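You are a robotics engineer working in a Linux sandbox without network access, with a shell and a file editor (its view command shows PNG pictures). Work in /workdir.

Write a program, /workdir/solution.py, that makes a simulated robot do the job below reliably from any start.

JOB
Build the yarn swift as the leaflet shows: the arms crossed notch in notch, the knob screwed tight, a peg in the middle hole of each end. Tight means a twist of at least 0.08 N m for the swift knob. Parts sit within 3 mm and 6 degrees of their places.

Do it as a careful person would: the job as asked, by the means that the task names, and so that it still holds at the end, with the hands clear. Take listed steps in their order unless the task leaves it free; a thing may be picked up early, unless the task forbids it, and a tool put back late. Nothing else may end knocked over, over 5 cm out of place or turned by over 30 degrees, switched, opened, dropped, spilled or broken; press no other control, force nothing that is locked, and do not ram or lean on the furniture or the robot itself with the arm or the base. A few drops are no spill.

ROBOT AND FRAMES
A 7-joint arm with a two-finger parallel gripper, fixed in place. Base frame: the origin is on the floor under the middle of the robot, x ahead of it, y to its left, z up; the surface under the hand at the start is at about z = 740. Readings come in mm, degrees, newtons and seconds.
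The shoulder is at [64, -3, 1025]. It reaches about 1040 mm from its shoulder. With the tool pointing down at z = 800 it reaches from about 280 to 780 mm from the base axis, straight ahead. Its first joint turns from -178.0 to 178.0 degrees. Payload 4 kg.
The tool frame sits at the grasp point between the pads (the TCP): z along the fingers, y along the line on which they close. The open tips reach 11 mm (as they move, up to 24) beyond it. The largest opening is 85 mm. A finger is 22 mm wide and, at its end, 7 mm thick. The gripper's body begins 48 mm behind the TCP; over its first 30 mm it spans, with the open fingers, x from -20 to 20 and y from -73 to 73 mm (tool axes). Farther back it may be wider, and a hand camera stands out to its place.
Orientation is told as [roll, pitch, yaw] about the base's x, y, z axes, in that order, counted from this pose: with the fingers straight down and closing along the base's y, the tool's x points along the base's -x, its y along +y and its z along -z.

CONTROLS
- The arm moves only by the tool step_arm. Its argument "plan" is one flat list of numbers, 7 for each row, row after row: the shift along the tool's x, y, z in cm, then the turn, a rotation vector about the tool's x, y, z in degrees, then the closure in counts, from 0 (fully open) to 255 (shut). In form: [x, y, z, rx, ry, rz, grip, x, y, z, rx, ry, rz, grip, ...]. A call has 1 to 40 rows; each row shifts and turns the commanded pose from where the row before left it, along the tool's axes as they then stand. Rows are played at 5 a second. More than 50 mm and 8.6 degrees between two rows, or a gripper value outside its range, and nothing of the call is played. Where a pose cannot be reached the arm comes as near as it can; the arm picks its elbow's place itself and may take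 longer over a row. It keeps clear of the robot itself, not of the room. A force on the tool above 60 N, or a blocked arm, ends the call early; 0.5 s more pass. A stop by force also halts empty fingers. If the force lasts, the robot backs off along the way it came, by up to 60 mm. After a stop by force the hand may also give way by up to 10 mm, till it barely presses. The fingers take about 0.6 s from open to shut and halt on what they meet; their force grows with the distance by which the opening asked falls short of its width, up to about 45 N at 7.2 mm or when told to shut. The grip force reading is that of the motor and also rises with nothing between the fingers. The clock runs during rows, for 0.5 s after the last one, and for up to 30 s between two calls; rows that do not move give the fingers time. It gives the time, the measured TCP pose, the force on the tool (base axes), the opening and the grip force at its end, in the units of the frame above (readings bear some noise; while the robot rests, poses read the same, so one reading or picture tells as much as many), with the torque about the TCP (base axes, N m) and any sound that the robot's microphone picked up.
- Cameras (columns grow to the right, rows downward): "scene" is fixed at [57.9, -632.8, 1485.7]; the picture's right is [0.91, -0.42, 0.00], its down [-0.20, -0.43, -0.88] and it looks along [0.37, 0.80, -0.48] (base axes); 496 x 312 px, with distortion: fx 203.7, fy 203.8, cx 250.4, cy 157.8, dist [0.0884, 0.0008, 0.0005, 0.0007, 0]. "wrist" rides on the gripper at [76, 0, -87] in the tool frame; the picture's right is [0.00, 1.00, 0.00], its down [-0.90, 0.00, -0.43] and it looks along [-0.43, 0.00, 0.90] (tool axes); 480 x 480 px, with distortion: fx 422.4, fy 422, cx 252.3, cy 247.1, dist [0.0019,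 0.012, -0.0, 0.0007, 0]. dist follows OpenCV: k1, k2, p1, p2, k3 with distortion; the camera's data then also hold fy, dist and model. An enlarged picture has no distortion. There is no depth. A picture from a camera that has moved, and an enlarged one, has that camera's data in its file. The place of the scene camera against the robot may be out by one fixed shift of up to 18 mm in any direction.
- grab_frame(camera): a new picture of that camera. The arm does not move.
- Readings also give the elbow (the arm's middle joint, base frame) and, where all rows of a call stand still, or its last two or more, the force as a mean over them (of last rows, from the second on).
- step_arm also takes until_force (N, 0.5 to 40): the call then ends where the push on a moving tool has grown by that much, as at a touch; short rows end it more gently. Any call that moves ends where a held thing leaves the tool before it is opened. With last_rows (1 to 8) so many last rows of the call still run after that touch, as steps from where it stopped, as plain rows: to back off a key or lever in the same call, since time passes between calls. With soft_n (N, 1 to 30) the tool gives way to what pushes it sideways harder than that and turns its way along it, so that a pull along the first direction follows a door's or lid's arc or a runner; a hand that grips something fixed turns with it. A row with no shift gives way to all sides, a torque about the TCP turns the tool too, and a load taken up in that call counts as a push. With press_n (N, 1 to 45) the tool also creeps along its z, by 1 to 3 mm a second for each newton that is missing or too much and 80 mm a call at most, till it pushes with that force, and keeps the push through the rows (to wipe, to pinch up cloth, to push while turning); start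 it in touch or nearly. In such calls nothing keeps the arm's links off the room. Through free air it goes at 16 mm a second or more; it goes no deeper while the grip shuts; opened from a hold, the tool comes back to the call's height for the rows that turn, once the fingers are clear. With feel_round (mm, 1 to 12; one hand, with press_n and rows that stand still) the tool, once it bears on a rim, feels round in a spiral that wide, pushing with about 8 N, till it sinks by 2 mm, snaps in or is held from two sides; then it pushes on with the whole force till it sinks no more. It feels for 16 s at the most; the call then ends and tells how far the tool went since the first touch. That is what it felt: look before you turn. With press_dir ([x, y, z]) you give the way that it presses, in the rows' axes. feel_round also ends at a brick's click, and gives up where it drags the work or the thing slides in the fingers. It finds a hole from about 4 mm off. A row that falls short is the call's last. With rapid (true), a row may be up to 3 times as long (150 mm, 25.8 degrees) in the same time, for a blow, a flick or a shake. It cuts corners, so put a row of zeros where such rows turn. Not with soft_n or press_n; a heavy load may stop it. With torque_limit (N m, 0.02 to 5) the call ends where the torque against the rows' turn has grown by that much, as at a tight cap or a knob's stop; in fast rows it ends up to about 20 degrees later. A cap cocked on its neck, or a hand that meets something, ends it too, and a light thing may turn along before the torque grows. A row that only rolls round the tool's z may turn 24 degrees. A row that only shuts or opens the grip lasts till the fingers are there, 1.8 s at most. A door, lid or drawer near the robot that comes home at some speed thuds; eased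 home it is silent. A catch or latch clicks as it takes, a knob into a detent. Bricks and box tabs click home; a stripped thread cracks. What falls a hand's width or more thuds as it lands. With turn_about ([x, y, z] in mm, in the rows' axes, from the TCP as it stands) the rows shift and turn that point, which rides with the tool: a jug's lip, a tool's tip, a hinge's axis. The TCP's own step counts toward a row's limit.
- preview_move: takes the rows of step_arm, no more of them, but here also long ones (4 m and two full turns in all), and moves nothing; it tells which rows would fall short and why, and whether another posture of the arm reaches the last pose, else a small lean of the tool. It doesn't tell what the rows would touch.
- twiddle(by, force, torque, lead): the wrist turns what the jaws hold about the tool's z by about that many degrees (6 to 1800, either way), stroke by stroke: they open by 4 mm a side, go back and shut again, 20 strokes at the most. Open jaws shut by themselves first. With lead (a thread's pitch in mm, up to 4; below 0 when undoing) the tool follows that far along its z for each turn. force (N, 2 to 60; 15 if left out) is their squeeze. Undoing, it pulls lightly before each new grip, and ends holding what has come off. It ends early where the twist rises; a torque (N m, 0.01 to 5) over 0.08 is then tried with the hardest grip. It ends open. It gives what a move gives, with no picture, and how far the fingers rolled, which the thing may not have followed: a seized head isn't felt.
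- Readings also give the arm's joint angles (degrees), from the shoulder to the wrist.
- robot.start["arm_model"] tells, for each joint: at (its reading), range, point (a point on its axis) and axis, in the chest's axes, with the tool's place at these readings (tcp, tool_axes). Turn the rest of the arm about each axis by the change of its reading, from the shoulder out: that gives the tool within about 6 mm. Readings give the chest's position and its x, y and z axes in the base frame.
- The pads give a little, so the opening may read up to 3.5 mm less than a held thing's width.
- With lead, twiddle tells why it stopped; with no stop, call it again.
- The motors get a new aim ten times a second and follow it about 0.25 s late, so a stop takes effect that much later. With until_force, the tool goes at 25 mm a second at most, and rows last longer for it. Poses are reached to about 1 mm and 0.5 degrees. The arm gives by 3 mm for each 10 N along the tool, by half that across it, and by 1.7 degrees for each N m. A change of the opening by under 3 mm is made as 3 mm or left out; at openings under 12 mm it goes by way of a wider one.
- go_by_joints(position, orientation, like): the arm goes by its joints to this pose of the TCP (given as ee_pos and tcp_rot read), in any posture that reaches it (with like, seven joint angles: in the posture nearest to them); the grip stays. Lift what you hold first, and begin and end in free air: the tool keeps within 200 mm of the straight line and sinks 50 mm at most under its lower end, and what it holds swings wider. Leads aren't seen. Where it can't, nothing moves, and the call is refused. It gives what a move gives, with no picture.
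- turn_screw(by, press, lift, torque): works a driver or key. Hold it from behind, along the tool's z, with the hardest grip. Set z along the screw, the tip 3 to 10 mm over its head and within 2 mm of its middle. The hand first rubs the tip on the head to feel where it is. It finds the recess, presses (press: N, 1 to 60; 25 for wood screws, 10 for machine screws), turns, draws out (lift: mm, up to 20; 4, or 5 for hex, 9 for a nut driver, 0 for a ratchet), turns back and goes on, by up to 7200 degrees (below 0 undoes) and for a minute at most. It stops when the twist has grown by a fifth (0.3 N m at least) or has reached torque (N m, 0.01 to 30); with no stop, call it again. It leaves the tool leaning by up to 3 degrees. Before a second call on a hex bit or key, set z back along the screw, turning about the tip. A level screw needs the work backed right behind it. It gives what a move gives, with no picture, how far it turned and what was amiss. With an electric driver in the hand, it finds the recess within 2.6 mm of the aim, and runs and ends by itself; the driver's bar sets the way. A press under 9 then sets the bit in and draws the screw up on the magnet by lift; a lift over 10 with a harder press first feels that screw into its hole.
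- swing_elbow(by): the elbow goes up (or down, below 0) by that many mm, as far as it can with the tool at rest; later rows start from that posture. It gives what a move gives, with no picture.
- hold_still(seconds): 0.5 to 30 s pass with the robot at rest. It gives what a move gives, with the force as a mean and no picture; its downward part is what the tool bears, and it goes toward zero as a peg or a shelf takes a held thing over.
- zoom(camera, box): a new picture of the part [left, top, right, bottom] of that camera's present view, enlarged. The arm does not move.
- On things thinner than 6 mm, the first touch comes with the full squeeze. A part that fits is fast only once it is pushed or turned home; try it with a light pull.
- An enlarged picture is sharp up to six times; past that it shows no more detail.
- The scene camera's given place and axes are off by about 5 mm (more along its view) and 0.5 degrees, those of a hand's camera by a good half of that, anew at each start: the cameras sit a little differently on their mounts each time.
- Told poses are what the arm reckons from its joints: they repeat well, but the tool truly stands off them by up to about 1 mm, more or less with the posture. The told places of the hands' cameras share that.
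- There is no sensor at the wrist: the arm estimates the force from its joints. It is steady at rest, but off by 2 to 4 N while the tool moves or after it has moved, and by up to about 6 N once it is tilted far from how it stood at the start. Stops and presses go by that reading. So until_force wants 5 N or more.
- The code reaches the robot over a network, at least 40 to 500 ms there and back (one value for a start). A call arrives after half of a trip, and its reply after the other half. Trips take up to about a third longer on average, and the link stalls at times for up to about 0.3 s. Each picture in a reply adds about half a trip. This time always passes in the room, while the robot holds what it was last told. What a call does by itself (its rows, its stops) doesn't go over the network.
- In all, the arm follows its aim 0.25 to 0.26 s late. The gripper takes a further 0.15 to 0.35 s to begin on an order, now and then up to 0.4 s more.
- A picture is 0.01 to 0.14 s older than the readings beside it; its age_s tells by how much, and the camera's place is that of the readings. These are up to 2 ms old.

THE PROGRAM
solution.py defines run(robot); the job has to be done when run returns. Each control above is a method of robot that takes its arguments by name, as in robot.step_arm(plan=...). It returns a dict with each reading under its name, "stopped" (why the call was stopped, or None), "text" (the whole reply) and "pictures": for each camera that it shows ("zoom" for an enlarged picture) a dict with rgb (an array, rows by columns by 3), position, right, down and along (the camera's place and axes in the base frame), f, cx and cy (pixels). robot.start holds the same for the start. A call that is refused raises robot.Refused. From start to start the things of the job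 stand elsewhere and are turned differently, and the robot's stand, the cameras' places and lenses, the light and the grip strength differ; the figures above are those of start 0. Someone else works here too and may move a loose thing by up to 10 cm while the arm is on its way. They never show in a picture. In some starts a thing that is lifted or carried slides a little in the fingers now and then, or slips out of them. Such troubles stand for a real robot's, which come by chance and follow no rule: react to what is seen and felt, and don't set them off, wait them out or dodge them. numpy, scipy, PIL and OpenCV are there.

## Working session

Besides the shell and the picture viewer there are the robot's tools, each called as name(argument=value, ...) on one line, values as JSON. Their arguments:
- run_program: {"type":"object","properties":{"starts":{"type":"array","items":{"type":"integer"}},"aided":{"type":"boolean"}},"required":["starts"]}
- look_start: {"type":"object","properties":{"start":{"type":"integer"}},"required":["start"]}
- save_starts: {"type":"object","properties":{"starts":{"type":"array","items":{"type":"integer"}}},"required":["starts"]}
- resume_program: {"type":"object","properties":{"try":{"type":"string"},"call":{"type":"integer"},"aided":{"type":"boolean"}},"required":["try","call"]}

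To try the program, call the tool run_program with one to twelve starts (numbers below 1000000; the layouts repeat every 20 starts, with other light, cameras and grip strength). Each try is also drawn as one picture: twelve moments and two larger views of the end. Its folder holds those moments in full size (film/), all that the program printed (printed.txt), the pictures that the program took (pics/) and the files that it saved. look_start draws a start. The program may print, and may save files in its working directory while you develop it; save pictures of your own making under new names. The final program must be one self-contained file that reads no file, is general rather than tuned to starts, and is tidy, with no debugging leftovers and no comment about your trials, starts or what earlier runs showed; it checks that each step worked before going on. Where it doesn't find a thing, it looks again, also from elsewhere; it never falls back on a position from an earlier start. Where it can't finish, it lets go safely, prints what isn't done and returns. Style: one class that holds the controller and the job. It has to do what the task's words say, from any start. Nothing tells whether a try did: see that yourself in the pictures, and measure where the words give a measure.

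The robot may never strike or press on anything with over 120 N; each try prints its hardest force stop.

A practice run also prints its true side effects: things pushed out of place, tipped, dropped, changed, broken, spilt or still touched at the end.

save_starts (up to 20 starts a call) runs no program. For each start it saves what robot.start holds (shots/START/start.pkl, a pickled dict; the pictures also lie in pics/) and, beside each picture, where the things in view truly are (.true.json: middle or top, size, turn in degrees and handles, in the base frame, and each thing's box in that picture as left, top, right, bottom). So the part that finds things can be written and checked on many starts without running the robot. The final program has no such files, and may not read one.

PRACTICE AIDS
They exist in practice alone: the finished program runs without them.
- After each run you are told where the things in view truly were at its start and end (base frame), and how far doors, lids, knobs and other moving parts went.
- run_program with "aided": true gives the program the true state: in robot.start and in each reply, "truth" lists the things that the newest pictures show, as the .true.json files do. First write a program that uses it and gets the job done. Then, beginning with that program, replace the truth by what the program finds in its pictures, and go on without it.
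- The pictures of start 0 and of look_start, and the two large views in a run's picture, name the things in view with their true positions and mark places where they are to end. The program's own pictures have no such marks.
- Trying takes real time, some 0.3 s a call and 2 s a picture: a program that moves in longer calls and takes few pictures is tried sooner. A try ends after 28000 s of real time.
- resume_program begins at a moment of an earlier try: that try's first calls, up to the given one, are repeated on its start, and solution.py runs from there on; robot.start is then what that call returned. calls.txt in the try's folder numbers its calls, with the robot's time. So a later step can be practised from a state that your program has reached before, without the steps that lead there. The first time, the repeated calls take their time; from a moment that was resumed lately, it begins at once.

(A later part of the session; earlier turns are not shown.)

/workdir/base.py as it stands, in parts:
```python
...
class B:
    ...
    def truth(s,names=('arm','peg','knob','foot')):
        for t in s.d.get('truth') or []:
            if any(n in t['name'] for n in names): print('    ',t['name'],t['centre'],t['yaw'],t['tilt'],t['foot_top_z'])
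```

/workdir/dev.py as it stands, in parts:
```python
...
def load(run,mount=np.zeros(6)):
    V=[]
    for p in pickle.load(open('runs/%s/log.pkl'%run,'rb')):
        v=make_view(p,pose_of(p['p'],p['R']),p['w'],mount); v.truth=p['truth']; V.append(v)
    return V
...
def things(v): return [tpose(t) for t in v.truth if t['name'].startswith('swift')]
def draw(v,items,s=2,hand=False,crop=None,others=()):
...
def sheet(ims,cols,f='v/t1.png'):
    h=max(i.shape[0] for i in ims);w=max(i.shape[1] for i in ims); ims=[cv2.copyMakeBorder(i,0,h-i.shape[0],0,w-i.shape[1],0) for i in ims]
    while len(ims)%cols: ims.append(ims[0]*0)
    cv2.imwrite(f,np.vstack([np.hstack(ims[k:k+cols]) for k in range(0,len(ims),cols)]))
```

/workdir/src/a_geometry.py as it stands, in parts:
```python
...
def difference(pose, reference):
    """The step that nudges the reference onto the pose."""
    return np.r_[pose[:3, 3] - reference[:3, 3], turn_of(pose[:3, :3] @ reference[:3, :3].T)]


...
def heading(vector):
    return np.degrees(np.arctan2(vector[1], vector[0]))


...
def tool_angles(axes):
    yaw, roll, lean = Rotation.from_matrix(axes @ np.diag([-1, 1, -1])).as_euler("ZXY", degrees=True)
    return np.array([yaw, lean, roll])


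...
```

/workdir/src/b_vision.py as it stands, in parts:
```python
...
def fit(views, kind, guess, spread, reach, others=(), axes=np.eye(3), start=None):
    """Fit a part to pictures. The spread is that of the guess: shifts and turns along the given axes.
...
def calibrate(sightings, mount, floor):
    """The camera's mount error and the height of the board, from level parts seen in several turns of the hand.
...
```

```bash
cd /workdir && cat src/b_vision.py && cat dev.py
```

```text
# ---------------------------------------------------------------- pictures

def make_view(picture, tool, opening, mount):
    """A picture with the told pose of the tool and the camera's pose, corrected by the error of its mount."""
    left, _, right = np.linalg.svd(np.array([picture["right"], picture["down"], picture["along"]]).T)
    told = inv(tool) @ pose_of(picture["position"], left @ right)
    return SimpleNamespace(rgb=np.float32(picture["rgb"]), tool=tool, told=told, camera=tool @ nudged(told, mount),
                           hand=hand_boxes(opening), focal=np.array([picture["f"], picture.get("fy", picture["f"])]),
                           centre=np.array([picture["cx"], picture["cy"]]), dist=picture.get("dist", np.zeros(5)))


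def project(view, points, camera=None):
    local = place(inv(view.camera if camera is None else camera), points)
    x, y = np.moveaxis(np.clip(local[..., :2] / np.maximum(local[..., 2:], 1), -2, 2), -1, 0)
    k1, k2, p1, p2, k3 = view.dist
    r2 = x * x + y * y
    bulge = 1 + r2 * (k1 + r2 * (k2 + r2 * k3))
    return view.centre + view.focal * np.stack([x * bulge + 2 * p1 * x * y + p2 * (r2 + 2 * x * x),
                                                y * bulge + 2 * p2 * x * y + p1 * (r2 + 2 * y * y)], axis=-1)


def sample(image, pixels):
    return cv2.remap(image, np.float32(pixels), None, cv2.INTER_CUBIC, borderMode=cv2.BORDER_REPLICATE)


def in_picture(view, pixels, margin):
    return ((pixels >= margin) & (pixels <= np.array(view.rgb.shape[1::-1]) - 1 - margin)).all(axis=-1)


def behind_boxes(view, points, pose, boxes):
    """Which lines of sight to these points pass through one of the boxes."""
    eye, ends = place(inv(pose), view.camera[:3, 3]), place(inv(pose), points)
    ways = (ends - eye)[:, None]
    with np.errstate(divide="ignore", invalid="ignore"):
        first, second = (boxes[:, 0] - eye) / ways, (boxes[:, 1] - eye) / ways
    enter, leave = np.minimum(first, second).max(axis=-1), np.maximum(first, second).min(axis=-1)
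    return ((enter < leave) & (enter > 0.05) & (enter < 1)).any(axis=1)


def hidden(view, points, others=()):
    """Which points lie behind the hand or behind other parts, given as (kind, pose)."""
    behind = behind_boxes(view, points, view.tool, view.hand)
    for kind, pose in others:
        if kind == "arm":
            behind |= behind_boxes(view, points, pose, ARM_BOXES + [[-1], [1]] * FLAT)
            continue
        eye, ends = place(inv(pose), view.camera[:3, 3]), place(inv(pose), points)
        ways = unit(eye - ends)
        nearest = ((Z * PROFILES[kind][-1, 1] / 2 - ends) * ways).sum(axis=1)
        lengths = np.maximum(nearest[:, None] + np.linspace(-1, 1, 25) * PROFILES[kind].max() * 0.6, 3)
        behind |= distance(kind, ends[:, None] + ways[:, None] * lengths[..., None]).min(axis=1) < 1
    return behind


# ---------------------------------------------------------------- fitting outlines

def match_edges(view, kind, pose, reach, others=()):
    """Search across the part's expected outline, up to reach mm to each side, for its edges in the picture."""
    edges = outline(kind, place(inv(pose), view.camera[:3, 3]))
    points = place(pose, edges[:, :3])
    pixels = project(view, points)
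    seen = in_picture(view, pixels, 4) & ~hidden(view, points, others)
    if seen.sum() < 6:
        return None
    edges, points, pixels = edges[seen], points[seen], pixels[seen]
    along = unit(project(view, points + 0.1 * edges[:, 3:6] @ pose[:3, :3].T) - pixels)
    across = along[:, ::-1] * [1, -1]
    outward = project(view, points + 0.1 * edges[:, 6:9] @ pose[:3, :3].T) - pixels
    across *= np.where((outward * across).sum(axis=1, keepdims=True) < 0, -1, 1)
    scale = view.focal[0] / norm(points - view.camera[:3, 3], axis=1)
    span = max(2.5, reach * np.median(scale))
    blur = max(0.9, span / 7)
    offsets = np.arange(-round((span + 3 * blur) / blur * 2), round((span + 3 * blur) / blur * 2) + 1) * blur / 2
    line = pixels[:, None] + offsets[:, None] * across[:, None]
    colours = np.mean([sample(view.rgb, line + side * along[:, None]) for side in (-1.2, 0, 1.2)], axis=0)
    step = -7 * gaussian_filter1d(colours, 2, axis=1, order=1) / (gaussian_filter1d(colours, 9, axis=1) + 15)
    strength = (edges[:, 9:10] * (step @ TINTS[kind]) + edges[:, 10:11] * step.mean(axis=2)
                + edges[:, 11:12] * norm(step, axis=2) / np.sqrt(3))
    middle, low, high = strength[:, 1:-1], strength[:, :-2], strength[:, 2:]
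    peaks = np.where((middle >= low) & (middle > high), middle, 0) * np.maximum(
        0, 1 - (offsets[1:-1] / (1.3 * span)) ** 2)
    pick = np.arange(len(peaks)), peaks.argmax(axis=1)
    fraction = (high - low)[pick] / np.maximum(2 * (2 * middle - low - high)[pick], 1e-6)
    offset = offsets[1:-1][pick[1]] + np.clip(fraction, -1, 1) * blur / 2
    return SimpleNamespace(view=view, local=edges[:, :3], found=pixels + offset[:, None] * across, across=across,
                           scale=scale, weight=edges[:, 12], clarity=np.clip((peaks[pick] - 0.03) / 0.12, 0, 1))


def misfit(match, pose, camera=None):
    """How far, in mm, the matched edges lie from those of the part in this pose."""
    error = project(match.view, place(pose, match.local), camera) - match.found
    return (error * match.across).sum(axis=1) / match.scale


def fit(views, kind, guess, spread, reach, others=(), axes=np.eye(3), start=None):
    """Fit a part to pictures. The spread is that of the guess: shifts and turns along the given axes.

    Gives the pose, the share of the outline in view that the pictures bear out, and the amount in view.
    """
    prior = np.kron(np.eye(2), axes.T) / np.array(spread, float)[:, None]
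    pose = guess if start is None else start
    reaches = [reach * 0.6 ** k for k in range(8) if reach * 0.6 ** k > 1.0] + [1.0, 0.8]
    for reach in reaches:
        matches = [match for match in (match_edges(view, kind, pose, reach, others) for view in views) if match]
        if not matches:
            return SimpleNamespace(pose=guess, score=0.0, amount=0.0, matches=[])
        errors = np.concatenate([misfit(match, pose) for match in matches])
        slopes = np.array([np.concatenate([misfit(match, nudged(pose, 0.05 * step)) for match in matches]) - errors
                           for step in np.eye(6)]).T / 0.05
        pixel = np.concatenate([1 / match.scale for match in matches])
        weight = np.concatenate([match.weight for match in matches])
        clarity = np.concatenate([match.clarity for match in matches])
        noise = np.maximum(0.25 * reach, 0.6 * pixel)
        step, offset = np.zeros(6), difference(pose, guess)
        for softness in (3, 2, 1.4, 1, 1, 1):
            trust = weight * clarity / (1 + ((errors + slopes @ step) / (softness * noise)) ** 2) ** 2 / (2 * noise) ** 2
            step = -np.linalg.solve(slopes.T @ (trust[:, None] * slopes) + prior.T @ prior,
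                                    slopes.T @ (trust * errors) + prior.T @ prior @ offset)
        pose = nudged(pose, step)
    agreement = clarity * np.exp(-((errors + slopes @ step) / np.maximum(0.5, 1.2 * pixel)) ** 2)
    return SimpleNamespace(pose=pose, score=weight @ agreement / weight.sum(), amount=weight.sum(), matches=matches)


def best_fit(views, kind, guesses, spread, reach, others=()):
    return max((fit(views, kind, guess, spread, reach, others) for guess in guesses), key=lambda found: found.score)


def calibrate(sightings, mount, floor):
    """The camera's mount error and the height of the board, from level parts seen in several turns of the hand.

    Each sighting is (number of the part, its pose, matched edges).
    """
    numbers = sorted({number for number, _, _ in sightings})
    poses = {number: pose for number, pose, _ in sightings}

    def errors(values):
        moved = {number: nudged(poses[number], [x, y, values[6], 0, 0, spin])
                 for number, (x, y, spin) in zip(numbers, values[7:].reshape(-1, 3))}
        misfits = [misfit(match, moved[number], match.view.tool @ nudged(match.view.told, values[:6]))
                   * np.sqrt(match.weight) * match.clarity for number, _, match in sightings]
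        return np.concatenate(misfits)

    def residuals(values):
        soft = 0.3 * np.arcsinh(errors(values) / 0.3)
        level = floor + values[6] - TABLE - BOARD_THICKNESS
        return np.r_[soft, values[:3] / 3, values[3:6] / 0.4, level / 1.0, values[7:] / 30]

    values = least_squares(residuals, np.r_[mount, np.zeros(1 + 3 * len(numbers))], max_nfev=20).x
    return values[:6], floor + values[6]


# ---------------------------------------------------------------- searching whole pictures

def overhead(view, centre, size, step, angle=0.0, others=()):
    """The picture as a map of the level plane through centre: log colours, where they are seen, and the places."""
    ticks = np.arange(-size / 2, size / 2, step)
    grid = centre + ticks[None, :, None] * direction(angle) + ticks[:, None, None] * direction(angle + 90)
    pixels = project(view, grid)
    coarse = grid[::4, ::4]
    covered = hidden(view, coarse.reshape(-1, 3), others).reshape(coarse.shape[:2])
    covered = cv2.resize(cv2.dilate(np.uint8(covered), np.ones((3, 3))), grid.shape[:2], interpolation=cv2.INTER_NEAREST)
    colours = np.log(np.maximum(sample(cv2.GaussianBlur(view.rgb, (0, 0), 0.7), pixels), 0) + 15)
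    return colours, np.float32(in_picture(view, pixels, 2) & (covered == 0)), grid


def local_mean(field, seen, mask):
    """The mean of the seen part of a field under a mask, at each place; nan where too little is seen."""
    kernel = np.float32(mask / mask.sum())
    share = cv2.filter2D(seen, -1, kernel, borderType=cv2.BORDER_CONSTANT)
    total = cv2.filter2D(np.float32(field * seen), -1, kernel, borderType=cv2.BORDER_CONSTANT)
    return np.where(share > 0.6, total / np.maximum(share, 0.6), np.nan)


def peaks(scores, least, count, apart):
    """The highest places of a map, at least so many cells apart, as indices."""
    scores, found = np.nan_to_num(scores, nan=-1.0), []
    while len(found) < count and scores.max() >= least:
        row, column = np.unravel_index(scores.argmax(), scores.shape)
        found.append((row, column))
        scores[max(0, row - apart):row + apart + 1, max(0, column - apart):column + apart + 1] = -1
    return found


def gaze_point(view, height):
    origin, along = view.camera[:3, 3], view.camera[:3, 2]
    return origin + along * (height - origin[2]) / along[2]


def field_of(view, height):
    """The middle and width of what a picture shows of a level plane."""
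    centre = gaze_point(view, height)
    return centre, 1.5 * norm(centre - view.camera[:3, 3])


def find_blobs(view, kind, height, radius, least, others=()):
    """Middles of round patches of a part's colour."""
    step = radius / 10
    colours, seen, grid = overhead(view, *field_of(view, height), step, others=others)
    field = colours @ TINTS[kind]
    ranges = np.hypot(*np.mgrid[-16:17, -16:17])
    scores = local_mean(field, seen, ranges < 9) - local_mean(field, seen, (ranges > 12) & (ranges < 16))
    return [grid[peak] for peak in peaks(scores, least, 3, 20)]


def find_bars(view, kind, height, length, width, least, others=()):
    """Middles and headings of straight bars of a part's colour, the clearest first."""
    step = width / 8
    colours, seen, grid = overhead(view, *field_of(view, height), step, others=others)
    layers = np.float32(np.dstack([np.clip(colours @ TINTS[kind] - np.median((colours @ TINTS[kind])[seen > 0]),
                                           -0.1, 0.5) * seen, seen]))
    cells, size = round(length / step), len(grid)
    found = []
    for angle in np.arange(0, 180, np.degrees(0.5 * width / length)):
        warp = cv2.getRotationMatrix2D((size / 2, size / 2), angle, 1)
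        turned = cv2.warpAffine(layers, warp, (size, size))

        def mean(long, wide, down=0, right=0):
            sums = np.roll(cv2.blur(turned, (long, wide), borderType=cv2.BORDER_CONSTANT), (down, right), (0, 1))
            return np.where(sums[..., 1] > 0.5, sums[..., 0] / np.maximum(sums[..., 1], 0.5), np.nan)

        ends = np.fmax(mean(5, 7, right=cells // 2 + 4), mean(5, 7, right=-cells // 2 - 4))
        scores = mean(cells, 7) - np.maximum(mean(cells, 3, 7), mean(cells, 3, -7)) - 0.15 * np.nan_to_num(ends)
        for row, column in peaks(scores, least, 5, 8):
            x, y = cv2.invertAffineTransform(warp) @ [column, row, 1]
            found.append((scores[row, column], grid[0, 0] + step * np.array([x, y, 0]), angle))
    bars = []
    for _, middle, angle in sorted(found, key=lambda bar: -bar[0]):
        if all(abs((middle - other) @ direction(way + 90)) > width or abs((middle - other) @ direction(way)) > length
               or abs(wrap(2 * (angle - way))) > 40 for other, way in bars):
            bars.append((middle, angle))
    return bars[:4]


def find_heads(views, centre, size):
    """Places where the round heads of standing pegs show in all the views; centre is at the height of their tops."""
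    step = 0.6
    rows, columns = np.mgrid[-20:21, -20:21] * step
    doubled = 2 * np.arctan2(rows, columns)
    scores = []
    for view, (radius, depth) in product(views, ((6, 0), (9, 4))):
        colours, seen, grid = overhead(view, centre - Z * depth, size, step)
        gx, gy = (cv2.Sobel(cv2.GaussianBlur(colours, (0, 0), 1), -1, *order, scale=1 / 8) for order in ((1, 0), (0, 1)))
        limit = seen / ((gx * gx + gy * gy).sum(axis=2) + 0.03 ** 2)
        band = np.exp(-((np.hypot(rows, columns) - radius) / 0.8) ** 2)
        scores.append(sum(cv2.filter2D(np.float32(field.sum(axis=2) * limit), -1, band * wave / band.sum())
                          for field, wave in ((gx * gx - gy * gy, np.cos(doubled)), (2 * gx * gy, np.sin(doubled)))))
    return [grid[peak] * FLAT + Z * centre[2] for peak in peaks(np.mean(scores, axis=0), 0.15, 6, 30)]
import pickle,glob,sys,time
exec(open('src/a_geometry.py').read()+open('src/b_vision.py').read())
np.set_printoptions(precision=2,suppress=True,linewidth=200)
X0=np.array([1.84,-0.1,-2.19,-0.41,0.06,0.27])
def load(run,mount=np.zeros(6)):
    V=[]
    for p in pickle.load(open('runs/%s/log.pkl'%run,'rb')):
        v=make_view(p,pose_of(p['p'],p['R']),p['w'],mount); v.truth=p['truth']; V.append(v)
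    return V
def tpose(t):
    c=np.array(t['centre']); R=turn(Z*t['yaw'])
    if 'arm' in t['name']: return 'arm',pose_of(c,R@turn(X*180*(t['tilt']>90)))
    k=t['name'].split()[1]; return k,pose_of(c-Z*PROFILES[k][-1,1]/2,R)
def things(v): return [tpose(t) for t in v.truth if t['name'].startswith('swift')]
def draw(v,items,s=2,hand=False,crop=None,others=()):
    im=cv2.resize(np.uint8(v.rgb)[:,:,::-1],None,fx=s,fy=s,interpolation=cv2.INTER_CUBIC)
    for k,P in items:
        e=outline(k,place(inv(P),v.camera[:3,3])); pts=place(P,e[:,:3]); h=hidden(v,pts,others)
        for q,hh in zip(project(v,pts),h): cv2.circle(im,tuple(np.int32(np.round(((q+.5)*s-.5)*8))),8,(255,0,255) if hh else (0,255,0),-1,cv2.LINE_AA,3)
    if hand:
        for b in v.hand[:8]:
            q=project(v,place(v.tool,box_corners([b]))); cv2.polylines(im,[cv2.convexHull(np.int32(q*s))],True,(0,255,255),1)
    if crop is not None:
        c=np.int32(project(v,crop[0])*s); r=crop[1]; im=cv2.copyMakeBorder(im,r,r,r,r,0)[c[1]:c[1]+2*r,c[0]:c[0]+2*r]
    return im
def sheet(ims,cols,f='v/t1.png'):
    h=max(i.shape[0] for i in ims);w=max(i.shape[1] for i in ims); ims=[cv2.copyMakeBorder(i,0,h-i.shape[0],0,w-i.shape[1],0) for i in ims]
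    while len(ims)%cols: ims.append(ims[0]*0)
    cv2.imwrite(f,np.vstack([np.hstack(ims[k:k+cols]) for k in range(0,len(ims),cols)]))
```

```bash
cd /workdir && cat base.py && cat model.py | head -30 && cat exp_carry.py && cat es.sh last.sh && ls runs && ls start0 start0/pics
```

```text
import numpy as np, cv2, pickle
from scipy.spatial.transform import Rotation as Rot
from scipy.optimize import least_squares
np.set_printoptions(precision=2,suppress=True,linewidth=200)
R0=np.diag([-1.,1,-1])
def rot(yaw,pitch=0,roll=0): return Rot.from_euler('xyz',[roll,pitch,yaw],degrees=True).as_matrix()@R0
def rpy(R): return Rot.from_matrix(R@R0).as_euler('xyz',degrees=True)
class B:
    def __init__(s,robot,model=None):
        s.r=robot; s.take(robot.start); s.g=0; s.cp=s.p.copy(); s.cR=s.R.copy(); s.n=0; s.log=[]
        s.m=robot.start.get('arm_model',model); s.chest=np.array(robot.start['chest position'])
    def fk(s,q):
        m=s.m;p=np.array(m['tcp'],float);R=np.array(m['tool_axes'],float).T
        for k in range(6,-1,-1):
            a=np.array(m['axis'][k]);a=a/np.linalg.norm(a)
            T=Rot.from_rotvec(a*np.radians(q[k]-m['at'][k])).as_matrix();o=np.array(m['point'][k])
            p=o+T@(p-o);R=T@R
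        return p+s.chest,R
    def ik(s,p,R):
        w=p-310*R[:,2];az=np.degrees(np.arctan2(w[1],w[0]-60))
        j7=(180-az+rpy(R)[2]+180)%360-180
        def f(q):
            a,b=s.fk(q); return np.r_[a-p,300*Rot.from_matrix(b.T@R).as_rotvec(),q[2]*.5]
        r=least_squares(f,[az,40,0,70,0,70,j7]); return r.x,np.linalg.norm(r.fun)
    def take(s,d):
        s.d=d
        if 'ee_pos' in d:
            s.p=np.array(d['ee_pos'],float); a=d['tcp_rot']; s.R=rot(a[2],a[1],a[0])
        return d
    def show(s,tag):
        d=s.d
        print(tag,'->',d['ee_pos'],d['tcp_rot'],'F',d['ft_force'],'T',d['wrist_torque'],'w',d['grip_width'],d['grasp_force'],'t',d['clock'],'q',d['joint angles'],d['stopped'],{k:v for k,v in d.items() if k not in ('stopped', 'text', 'clock', 'ee_pos', 'tcp_rot', 'ft_force', 'wrist_torque', 'grip_width', 'grasp_force', 'joint angles', 'elbow', "joints allow a turn about the tool's z of", 'chest position', 'chest axes', 'truth', 'pictures')})
    def rows(s,p,R,step=40,dstep=8,g=None,hold=0):
        g=s.g if g is None else g
        rv=Rot.from_matrix(s.cR.T@R).as_rotvec()
        n=int(max(1,np.ceil(np.linalg.norm(p-s.cp)/step),np.ceil(np.degrees(np.linalg.norm(rv))/dstep)))
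        out=[];Rk=s.cR.copy()
        for k in range(n):
            out+=list(Rk.T@(p-s.cp)/n/10)+list(np.degrees(rv)/n)+[g]
            Rk=Rk@Rot.from_rotvec(rv/n).as_matrix()
        for k in range(hold): out+=[0]*6+[g]
        return [float(x) for x in out]
    def sync(s): s.cp=s.p.copy(); s.cR=s.R.copy()
    def go(s,p,R=None,step=40,dstep=8,g=None,hold=0,**kw):
        p=np.array(p,float); R=s.cR if R is None else R
        d=s.take(s.r.step_arm(plan=s.rows(p,R,step,dstep,g,hold),**kw))
        if g is not None: s.g=g
        s.cp=p;s.cR=R
        if d['stopped'] or 'press_n' in kw or np.linalg.norm(s.p-p)>15: s.sync()
        s.show('go %s'%p)
        return d
    def fine(s,p,R=None,n=3):
        R=s.cR if R is None else R
        s.go(p,R,hold=2)
        for k in range(n):
            e=p-s.p
            if np.linalg.norm(e)<.25: break
            s.go(s.cp+e,hold=2)
    def grip(s,g): return s.go(s.cp,g=g)
    def jump(s,p,R):
        p=np.array(p,float);q,e=s.ik(p,R)
        d=s.take(s.r.go_by_joints(position=[float(x) for x in p],orientation=[float(x) for x in rpy(R)],like=[float(x) for x in q]))
        s.cp=p;s.cR=R; s.show('jump %s %s %.1f'%(p,q,e)); return d
    def pic(s,box=None,cam='wrist',tag=''):
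        d=s.r.grab_frame(camera=cam) if box is None else s.r.zoom(camera=cam,box=box)
        p=list(d['pictures'].values())[0]; p=dict(p,p=s.p.copy(),R=s.R.copy(),truth=d.get('truth'),tag=tag,w=s.d['grip_width'],q=s.d['joint angles'])
        s.log.append(p); pickle.dump(s.log,open('log.pkl','wb')); return p
    def truth(s,names=('arm','peg','knob','foot')):
        for t in s.d.get('truth') or []:
            if any(n in t['name'] for n in names): print('    ',t['name'],t['centre'],t['yaw'],t['tilt'],t['foot_top_z'])
MODEL={'at': [53.17, 15.26, -1.64, 81.92, 0.42, 82.81, 125.22], 'range': [[-175.0, 175.0], [-126.0, 126.0], [-175.0, 175.0], [2.0, 145.0], [-175.0, 175.0], [-117.0, 117.0], [-175.0, 175.0]], 'point': [[60.0, 0.0, -128.4], [64.3, -3.2, 0.0], [102.6, 37.3, 203.0], [130.6, 85.3, 406.0], [244.6, 257.9, 380.0], [305.0, 343.9, 366.8], [304.9, 344.1, 199.3]], 'axis': [[0.0, 0.0, 1.0], [-0.8004, 0.5995, 0.0], [-0.1578, -0.2107, -0.9647], [-0.8166, 0.5772, 0.0075], [-0.5719, -0.8107, 0.1249], [-0.8171, 0.5765, 0.0003], [0.0001, -0.0004, 1.0]], 'slides': [False, False, False, False, False, False, False], 'tcp': [304.9, 344.1, 57.3], 'tool_axes': [[-1.0, -0.0004, 0.0001], [-0.0004, 1.0, 0.0004], [-0.0001, 0.0004, -1.0]]}
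def G(w): return int(round(255*(1-w/85.)))
def run(robot):
    out=open('exp.txt','w'); st={'held':None,'known':{},'stage':''}
    u=np.array([1,-1,0])/2**.5; v=np.array([1,1,0])/2**.5; Z=np.array([0,0,1.]); H=np.array([1,1,0.])
    def show(s,tag):
        d=s.d; T=[t for t in d['truth'] if 'leaflet' not in t['name']]
        if d['stopped'] or d.get('heard'): print(st['stage'],'t',d['clock'],'STOP',d['stopped'],d.get('heard'),s.p,'w',d['grip_width'],file=out)
        if st['held'] and d['grip_width']<80:
            c=[t for t in T if st['held'] in t['name']]
            if c:
                t=min(c,key=lambda t:np.linalg.norm(s.R.T@(t['centre']-s.p)-st.get('rel',0)) if st.get('rel') is not None else np.linalg.norm(t['centre']-s.p)); rel=s.R.T@(t['centre']-s.p)
                if st.get('rel') is None: st['rel']=rel; st['tilt']=t['tilt']
                elif np.linalg.norm(rel-st['rel'])>2 or abs(t['tilt']-st['tilt'])>1.5:
                    print(st['stage'],'t',d['clock'],'SLIDE',(rel-st['rel']).round(1),'tilt',st['tilt'],t['tilt'],'z',t['foot_top_z'],'tcp',s.p.round(),'w',d['grip_width'],d['grasp_force'],file=out); st['rel']=rel; st['tilt']=t['tilt']; s.pic()
        for t in T:
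            if 'peg' in t['name']: continue
            k=t['name']+(str(t['tilt']>90) if 'arm' in t['name'] else '')
            if k in st['known'] and not (st['held'] and st['held'] in k) and np.linalg.norm(np.array(t['centre'])-st['known'][k]['centre'])>3:
                print(st['stage'],'t',d['clock'],'MOVED',k,np.array(t['centre'])-st['known'][k]['centre'],t['yaw']-st['known'][k]['yaw'],'tcp-thing',(s.p-st['known'][k]['centre']).round(),file=out)
            st['known'][k]=t
        out.flush()
    B.show=show
    b=B(robot); b.pic=lambda: b.take(robot.grab_frame(camera='wrist'))
    def T(n):
        return [t for t in (b.d['truth']) if n in t['name']]
    def look(): d=b.d; b.pic(); b.go(b.cp)
    b.jump(np.array([480,320,1190.]),rot(-135,25)); look()
    ft=np.array(T('foot')[0]['centre'])*H; b.go(ft-60*v+Z*1190); look()
    def carry(name,get,ori,zg,op,to):
        t=get()
        for k in range(3):
            p,R=ori(t); st['stage']=name+' approach'; b.go(b.cp*H+Z*max(b.cp[2],960)); b.jump(p*H+Z*960,R); look(); b.go(p*H+Z*(zg+70),g=G(op)); look()
            t2=get()
            if np.linalg.norm(np.array(t2['centre'])-t['centre'])<3: break
            t=t2
        st['stage']=name+' descend'; b.go(p*H+Z*zg,step=10,until_force=15); st['stage']=name+' grip'; st['rel']=None; b.grip(255); st['held']=name.split()[0]; look()
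        st['stage']=name+' lift'; b.go(p*H+Z*(zg+20),step=10); b.go(p*H+Z*(zg+(120 if 'peg' in name else 90)),step=20)
        st['stage']=name+' carry'; q=b.cp.copy(); b.go((q+to*H+Z*q[2])/2,step=25); b.go(to*H+Z*q[2],step=25); st['stage']=name+' hover'; b.go(b.cp,hold=10); b.go(b.cp-Z*5,hold=10)
        st['stage']=name+' back'; b.go(q,step=25); b.go(p*H+Z*(zg+15),step=20); b.go(p*H+Z*(zg+.5),step=3,until_force=8); b.grip(G(op)); st['held']=None; st['known']={k:x for k,x in st['known'].items() if name.split()[0] not in k}; b.go(b.cp+Z*90)
    def seen(n,f):
        def g():
            c=[t for t in T(n) if f(t)] or [t for t in st['known'].values() if n in t['name'] and f(t)]
            return c[0]
        return g
    def arm(t):
        y=(t['yaw']+135)%180-135; R=rot(y); return np.array(t['centre'])-32*R[:,0],R
    pegs=[np.array(t['centre']) for t in T('peg')]
    try:
        carry('arm low',seen('swift arm',lambda t:t['tilt']<90),arm,775,48,ft)
        carry('arm up',seen('swift arm',lambda t:t['tilt']>90),arm,775,48,ft)
        def knob(t):
            p=np.array(t['centre']); R=rot(np.degrees(np.arctan2(p[1],p[0]-60))-180,25); return p-10*R[:,2],R
        b.go(ft+150*u+Z*1100); look()
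        carry('knob',seen('knob',lambda t:1),knob,774,50,ft)
        for a,c in ((-245,-65),(-305,-65),(-245,5)):
            pg=ft+a*u+c*v; b.go(b.cp*H+Z*1000); b.jump(pg+Z*1000,rot(-135,25)); look()
            carry('peg',lambda:min(T('peg'),key=lambda t:np.linalg.norm((t['centre']-pg)[:2])),lambda t:(np.array(t['centre']),rot(-135,25)),818,36,ft-100*u)
    except Exception as e: print('EXC',st['stage'],repr(e)[:80],file=out)
D=$(ls -d runs/*/ | tail -1); echo $D
python - $D/exp.txt <<'PY'
import sys,re
last=None
for l in open(sys.argv[1]):
    d,rest=l.split(' h ',1); h=rest.split()[0]
    if d!=last: print('\n'+d,end=' '); last=d
    print(h,end=' ')
    if 'KICK' in l: print('KICK',re.sub(r"[',()]",'',rest.split('KICK')[1]).strip(),'\n    ',end='')
print()
PY
#!/bin/bash
D=$(ls -d runs/*/ | tail -1); echo $D
sed 's/; the commanded.*//' $D/printed.txt | cut -c1-${1:-330} | head -${2:-100}
002_start1
003_start0
004_start0
005_start0
006_start0
007_start0
008_start0
009_start0
010_start0
011_start0
012_start0
013_start1
013_start11
013_start14
013_start15
013_start17
013_start18
013_start2
013_start3
013_start4
013_start5
013_start6
013_start7
014_start0
015_start0
016_start0
017_start0
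018_start1
018_start2
018_start3
018_start4
019_start1
019_start10
019_start2
019_start3
019_start4
019_start5
019_start6
019_start7
019_start8
019_start9
start0:
pics

start0/pics:
000_scene.json
000_scene.png
000_wrist.json
000_wrist.png
```

View /workdir/start0/pics/000_scene.png

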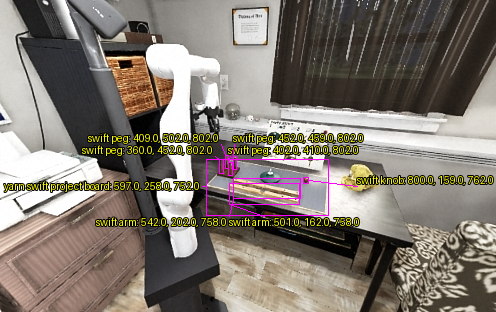

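```bash
cd /workdir && ls runs/013_start3 runs/013_start3/pics | head -50; python - <<'E'
exec(open('dev.py').read())
V=load('013_start3')
sheet([cv2.resize(np.uint8(v.rgb)[:,:,::-1],None,fx=.8,fy=.8) for v in V],4)
for v in V: print(v.tool[:3,3],tool_angles(v.tool[:3,:3]))
print(V[0].truth[0])
for t in V[0].truth: print(t['name'],t['centre'],t['yaw'],t['tilt'])
E
```

```text
runs/013_start3:
calls.txt
film
film.png
log.pkl
pics
printed.txt
solution.py

runs/013_start3/pics:
000_scene.json
000_scene.png
000_wrist.json
000_wrist.png
004_wrist.json
004_wrist.png
007_wrist.json
007_wrist.png
011_wrist.json
011_wrist.png
015_wrist.json
015_wrist.png
018_wrist.json
018_wrist.png
023_wrist.json
023_wrist.png
027_wrist.json
027_wrist.png
[ 456.9  400.2 1133.9] [-135.24   25.      0.09]
[441.6 385.1 984.8] [-135.14   25.      0.09]
[433.9 455.1 958.5] [-60.   -0.   -0.1]
[512. 378. 958.] [150.1   0.   -0.1]
[278.6 611.6 983.8] [-135.16   24.8    -0.09]
[594.7 300.5 881.4] [-159.95   30.     -0.26]
[633.4 333.1 878.1] [-90.    0.1  -0.1]
{'name': 'swift arm', 'centre': [395.0, 339.0, 758.0], 'size': [400.0, 26.0, 18.0], 'yaw': -45.0, 'tilt': 0, 'foot_top_z': [749.0, 767.0]}
swift arm [395.0, 339.0, 758.0] -45.0 0
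swift arm [435.0, 379.0, 758.0] -45.0 180
swift peg [296.0, 586.0, 802.0] -45.0 0
swift peg [254.0, 629.0, 802.0] -45.0 0
swift peg [346.0, 636.0, 802.0] -45.0 0
swift peg [303.0, 678.0, 802.0] -45.0 0
swift knob [633.0, 314.0, 762.0] -101.0 0
swift foot [515.0, 459.0, 785.0] -45.0 0
yarn swift project board [491.0, 434.0, 752.0] -45.0 0
```

View /workdir/v/t1.png

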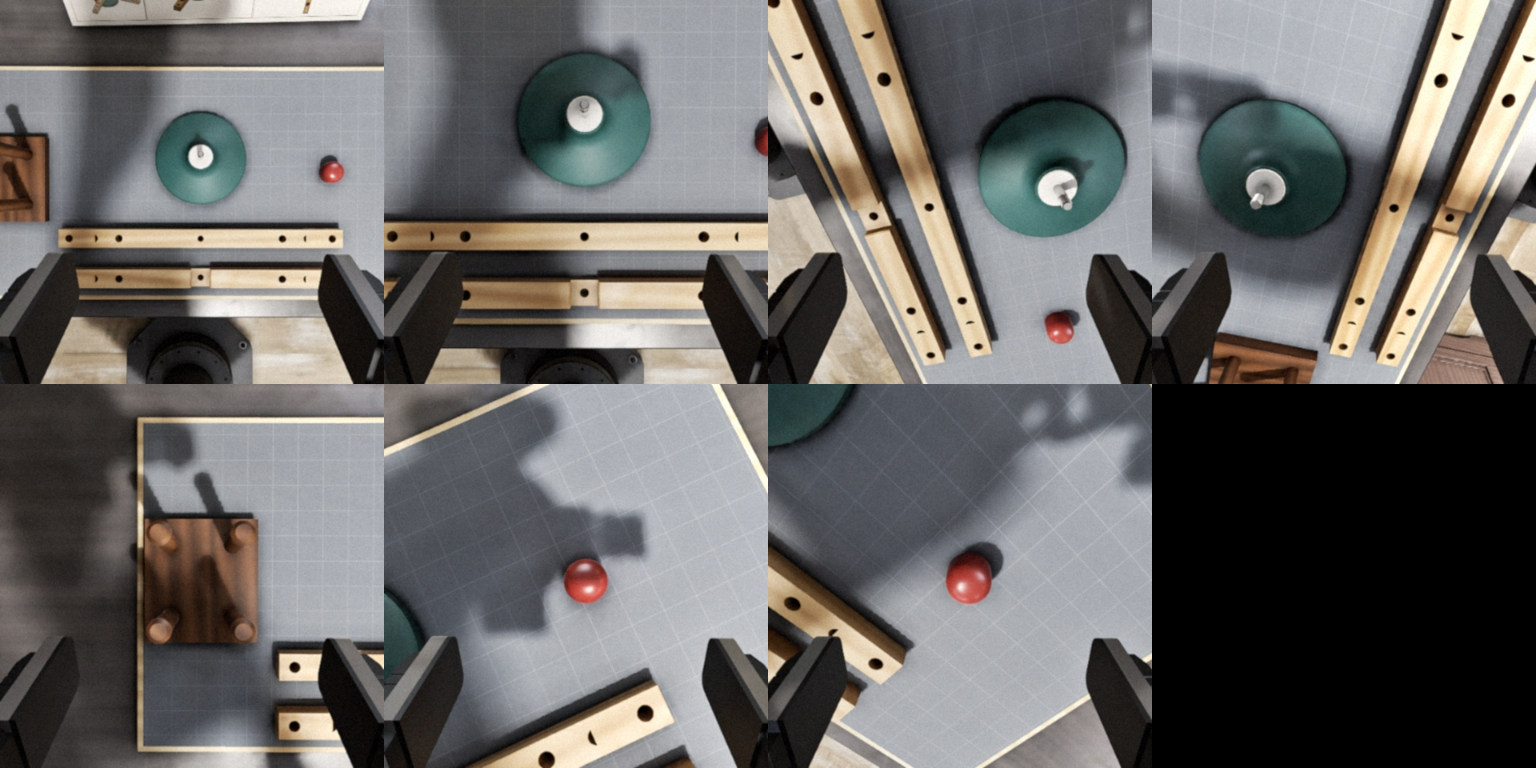

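```bash
cd /workdir && cat > t_cal.py <<'E'
exec(open('dev.py').read())
import sys
for run in sorted(glob.glob('runs/013_*')):
    run=run[5:]
    t0=time.time()
    mount=np.zeros(6); floor=749.
    V=load(run)
    T=[t for t in things(V[0]) if t[0] in('arm','foot')]
    T.sort(key=lambda t:t[0])
    poses=[p for k,p in T]
    for it,reach in enumerate((8,3,1.5)):
        V=load(run,mount)[:4]
        S=[];sc=[]
        for n,(k,p) in enumerate(T):
            others=[(kk,poses[m]) for m,(kk,pp) in enumerate(T) if m!=n]
            g=poses[n].copy(); g[2,3]=floor+(9 if k=='arm' else 0)
            if it==0:
                for v in V:
                    f=fit([v],k,g,[8,8,.05,.05,.05,2 if k=='arm' else .01],reach,others)
                    S+=[(n,g,m) for m in f.matches]; sc.append(f.score)
            else:
                for v in V:
                    f=fit([v],k,g,[1,1,.5,.05,.05,.3 if k=='arm' else .01],reach,others)
                    S+=[(n,g,m) for m in f.matches]; sc.append(f.score)
        mount,floor=calibrate(S,mount,floor)
        V=load(run,mount)[:4]
        res=[]
        for n,(k,p) in enumerate(T):
            g=poses[n].copy(); g[2,3]=floor+(9 if k=='arm' else 0)
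            f=fit(V,k,g,[3,3,.05,.05,.05,1 if k=='arm' else .01],3); poses[n]=f.pose; res.append(f.score)
        if it==2: print(run,mount,'%.2f'%floor,np.array(res),np.array([ (poses[n]-T[n][1])[:2,3] for n in range(len(T))]).ravel(),'%.1f'%(time.time()-t0))
        elif it==0 and 0: print('   ',mount,floor,np.array(sc))
E
python t_cal.py
```

```text
013_start1 [-2.94  1.02  1.64 -0.04  0.02  0.2 ] 748.85 [0.77 0.75 0.87] [0.52 0.69 0.59 0.08 0.73 0.12] 3.3
013_start11 [-5.31 -5.69  5.78  0.13  0.05 -0.36] 750.26 [0.61 0.6  0.84] [ 0.93  1.56  0.93  0.84 -0.04  1.91] 3.0
013_start14 [ 3.88  1.49 -7.49 -0.09  0.21 -0.18] 749.95 [0.71 0.76 0.84] [ 1.42 -0.64  2.04 -0.98  1.72 -0.81] 3.2
013_start15 [ 1.37 -2.09  1.74  0.11 -0.17 -0.63] 749.80 [0.74 0.73 0.87] [-0.32 -1.08 -0.48 -0.56 -0.9   0.  ] 3.2
013_start17 [-0.37 -0.43 -0.21  0.15 -0.22 -0.06] 748.88 [0.59 0.56 0.84] [ 0.04 -0.75  0.28 -0.71  1.37 -1.35] 3.2
013_start18 [ 1.42 -1.09  3.12 -0.28 -0.02 -0.05] 748.82 [0.79 0.76 0.84] [ 0.63  0.42 -0.23  0.67  1.19  0.46] 3.1
013_start2 [-4.59 -0.37  2.4  -0.12 -0.04  0.15] 748.41 [0.57 0.56 0.83] [-1.55  1.08 -1.37  1.2  -1.74  1.88] 3.3
013_start3 [-2.38  1.14  2.94  0.08  0.04 -0.21] 748.53 [0.67 0.66 0.84] [ 0.43 -1.21  0.22 -0.54  0.82 -1.03] 3.1
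013_start4 [ 1.33 -0.42 -0.34 -0.2  -0.17 -0.05] 749.08 [0.82 0.8  0.87] [0.63 0.61 1.07 0.58 0.95 0.72] 2.9
013_start5 [ 1.05  0.02  0.36  0.15 -0.06 -0.36] 748.34 [0.65 0.61 0.85] [-1.33 -0.7  -1.35 -1.29 -0.94 -0.57] 3.5
013_start6 [-3.03 -2.07  4.02  0.14  0.22  0.16] 749.55 [0.89 0.91 0.85] [-0.45  0.24 -1.32  0.56 -0.52  0.76] 2.8
013_start7 [ 2.96  0.38 -3.13 -0.2   0.   -0.12] 748.08 [0.88 0.89 0.88] [ 0.66  1.17 -0.21  1.53  0.51  1.66] 2.6
```

```bash
cd /workdir && cat > t2.py <<'E'
exec(open('dev.py').read())
run='013_start2'; mount=np.array([-4.59,-0.37,2.4,-0.12,-0.04,0.15]); floor=748.41
V=load(run,mount)[:4]
T=[t for t in things(V[0]) if t[0] in('arm','foot')]
ims=[]
for v in V:
    items=[]
    for n,(k,p) in enumerate(T):
        g=p.copy(); g[2,3]=floor+(9 if k=='arm' else 0)
        f=fit([v],k,g,[3,3,1,.3,.3,1 if k=='arm' else .01],4,[t for m,t in enumerate(T) if m!=n]); print(k,'%.2f'%f.score,difference(f.pose,g))
        items.append((k,f.pose))
    ims.append(draw(v,items,s=2))
sheet(ims[1:3],2)
E
python t2.py
```

```text
arm 0.58 [-1.37  0.55  0.02  0.01 -0.01  0.04]
arm 0.53 [-1.19  0.71 -0.12  0.04  0.02 -0.01]
foot 0.81 [-1.7   1.82 -0.16  0.12  0.04  0.  ]
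arm 0.58 [-1.36  0.98 -0.03  0.02  0.01  0.02]
arm 0.56 [-1.37  1.09  0.27  0.07  0.04 -0.04]
foot 0.90 [-1.56  1.84  0.02  0.28 -0.11 -0.  ]
arm 0.59 [-1.58  1.25 -0.08  0.08  0.04  0.05]
arm 0.58 [-1.42  1.25 -0.17  0.06  0.04  0.  ]
foot 0.82 [-2.25  2.06  0.43  0.14 -0.09 -0.  ]
arm 0.59 [-1.63  1.08 -0.05  0.01 -0.    0.03]
arm 0.60 [-1.34  1.33 -0.14  0.01 -0.02 -0.02]
foot 0.84 [-1.74  1.88  0.19  0.13  0.14 -0.  ]
```

View /workdir/v/t1.png

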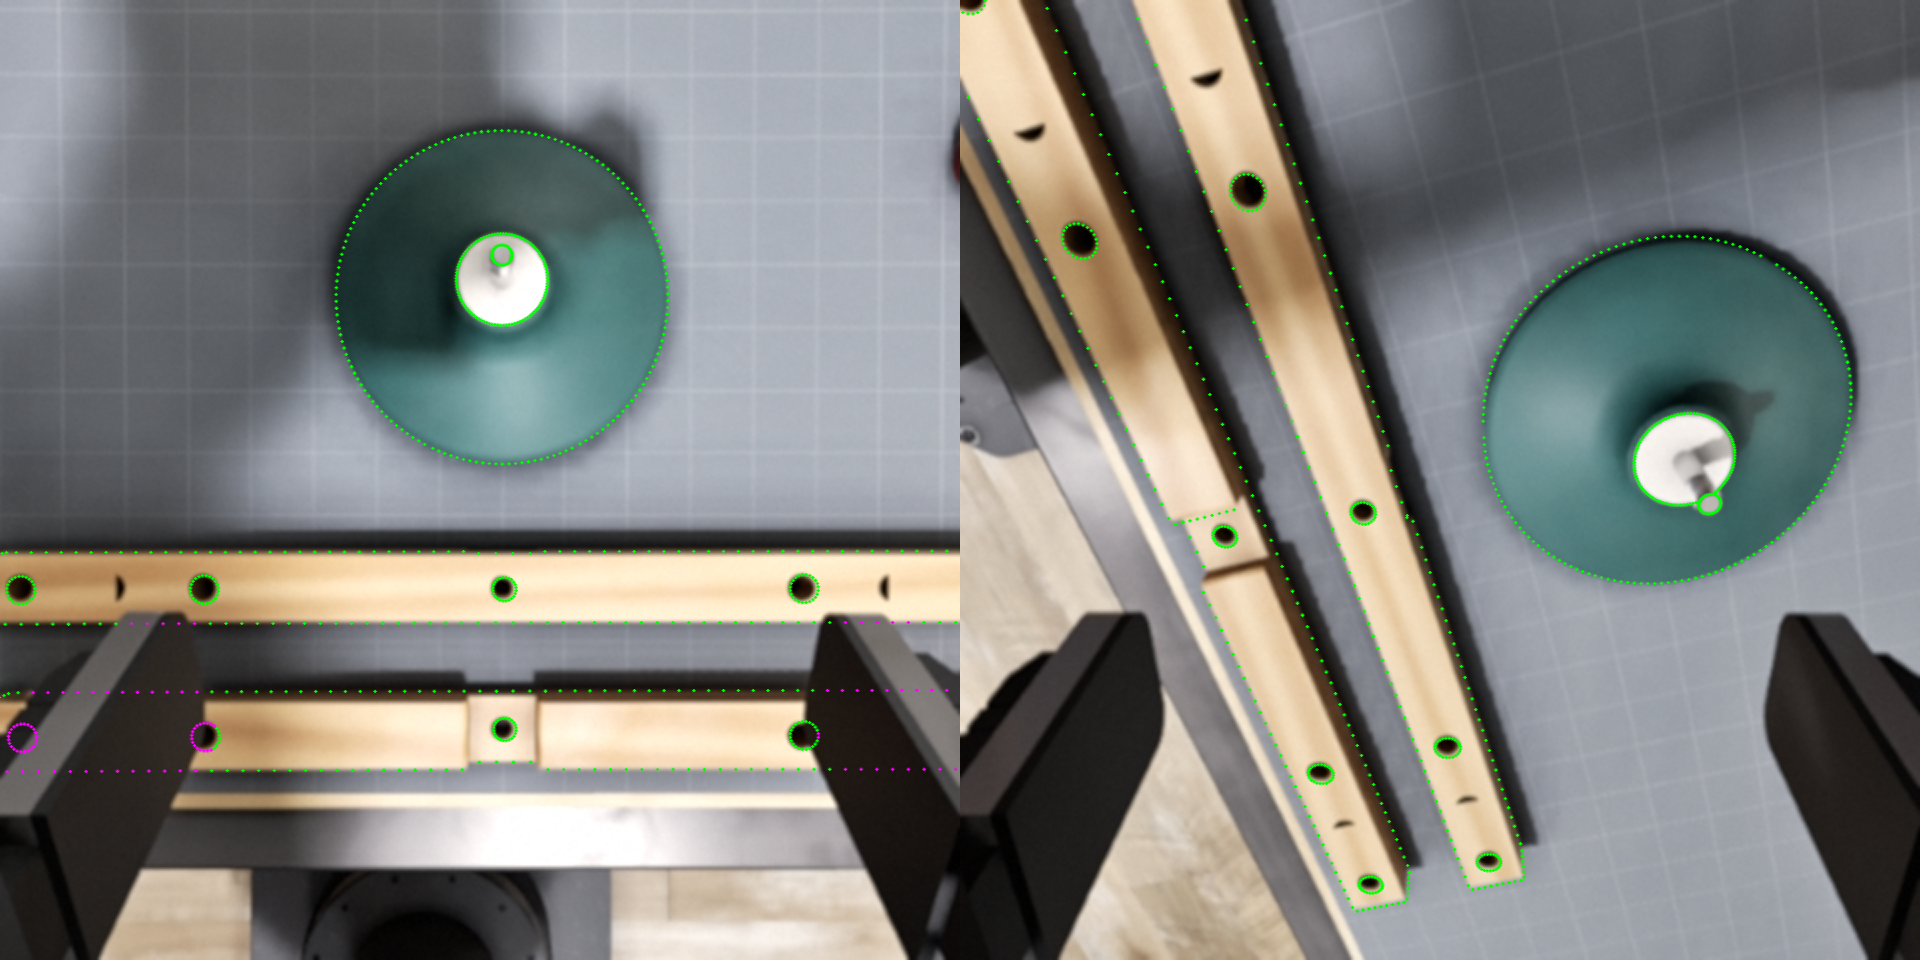

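```bash
cd /workdir && python - <<'E'
exec(open('dev.py').read())
import json
u=np.array([1,-1,0])/2**.5; v=np.array([1,1,0])/2**.5
for s in range(20):
    T=json.load(open(glob.glob('shots/%d/pics/*scene.true.json'%s)[0]))
    if isinstance(T,dict): T=T.get('things',T)
    d=pickle.load(open('shots/%d/start.pkl'%s,'rb'))
    ft=[t for t in T if 'foot' in t['name']]; lf=[t for t in T if 'leaflet' in t['name']]
    b=[t for t in T if 'board' in t['name']]
    if not ft: 
        print(s,'nofoot',[t['name'] for t in T]); continue
    f=np.array(ft[0]['centre'])
    print(s,'tcp',d['ee_pos'],'az %.0f'%heading(np.array(d['ee_pos'])-[60,0,0]),'foot r %.0f az %.0f'%(norm((f-[60,0,0])[:2]),heading(f-[60,0,0])),[( (np.array(t['centre'])-f)@u//1,(np.array(t['centre'])-f)@v//1,t['centre'][2],t['size'],t['yaw'],t['tilt']) for t in lf], d['chest position'])
print(set(t['name'] for t in T))
print(d['pictures']['wrist'].keys(), {k:x for k,x in d['pictures']['wrist'].items() if k!='rgb'})
E
```

```text
0 nofoot ['swift arm', 'swift arm', 'swift peg', 'swift peg', 'swift peg', 'swift peg', 'swift knob', 'yarn swift project board']
1 tcp [221.3, 402.7, 1017.5] az 68 foot r 555 az 35 [] [-0.1, 0.1, 1024.9]
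2 tcp [332.7, 316.5, 1100.1] az 49 foot r 598 az 40 [] [0.1, -0.1, 1024.6]
3 tcp [447.3, 172.1, 1036.7] az 24 foot r 646 az 45 [] [0.1, 0.3, 1025.0]
4 tcp [420.0, 287.7, 1026.4] az 39 foot r 566 az 30 [] [0.1, 0.1, 1024.6]
5 nofoot ['swift arm', 'swift arm', 'swift peg', 'swift peg', 'swift peg', 'swift peg', 'swift knob']
6 tcp [511.5, 69.5, 1055.1] az 9 foot r 518 az 28 [] [-0.0, -0.1, 1024.6]
7 tcp [478.5, 257.7, 1046.5] az 32 foot r 628 az 27 [] [-0.0, -0.0, 1025.0]
8 tcp [170.7, 427.2, 1040.3] az 75 foot r 549 az 40 [] [-0.0, 0.0, 1025.0]
9 tcp [447.1, 107.4, 1100.6] az 16 foot r 605 az 36 [] [-0.0, 0.1, 1024.9]
10 tcp [472.1, 6.0, 1088.4] az 1 foot r 518 az 28 [] [-0.2, -0.0, 1024.9]
11 tcp [539.8, -63.6, 992.7] az -8 foot r 615 az 31 [] [0.0, -0.0, 1024.9]
12 tcp [246.8, 364.7, 1094.6] az 63 foot r 555 az 35 [] [-0.1, 0.0, 1024.9]
13 tcp [521.5, 34.5, 1016.7] az 4 foot r 555 az 35 [] [0.1, 0.0, 1025.0]
14 tcp [441.6, 128.9, 1075.3] az 19 foot r 615 az 31 [] [-0.0, -0.1, 1024.8]
15 tcp [411.5, 317.5, 1076.9] az 42 foot r 506 az 34 [(np.float64(-27.0), np.float64(323.0), 873.0, [420.0, 193.0, 265.0], -42.0, 0)] [0.1, -0.1, 1024.7]
16 nofoot ['swift arm', 'swift arm', 'swift peg', 'swift peg', 'swift peg', 'swift peg', 'swift knob']
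17 nofoot ['swift arm', 'swift arm', 'swift peg', 'swift peg', 'swift peg', 'swift peg', 'swift knob']
18 tcp [186.8, 382.7, 1046.7] az 72 foot r 646 az 45 [] [0.0, 0.0, 1024.8]
19 nofoot ['swift arm', 'swift arm', 'swift peg', 'swift peg', 'swift peg', 'swift peg', 'swift knob']
{'swift arm', 'swift peg', 'swift knob'}
dict_keys(['position', 'right', 'down', 'along', 'f', 'cx', 'cy', 'fy', 'dist', 'model', 'age_s', 'rgb']) {'position': array([  -6.3,  368.6, 1166.9]), 'right': array([-0.,  1., -0.]), 'down': array([0.9 , 0.  , 0.43]), 'along': array([ 0.43,  0.  , -0.9 ]), 'f': 422.4, 'cx': 252.3, 'cy': 247.1, 'fy': 422.0, 'dist': array([ 0.  ,  0.01, -0.  ,  0.  ,  0.  ]), 'model': 'radial', 'age_s': 0.027}
```

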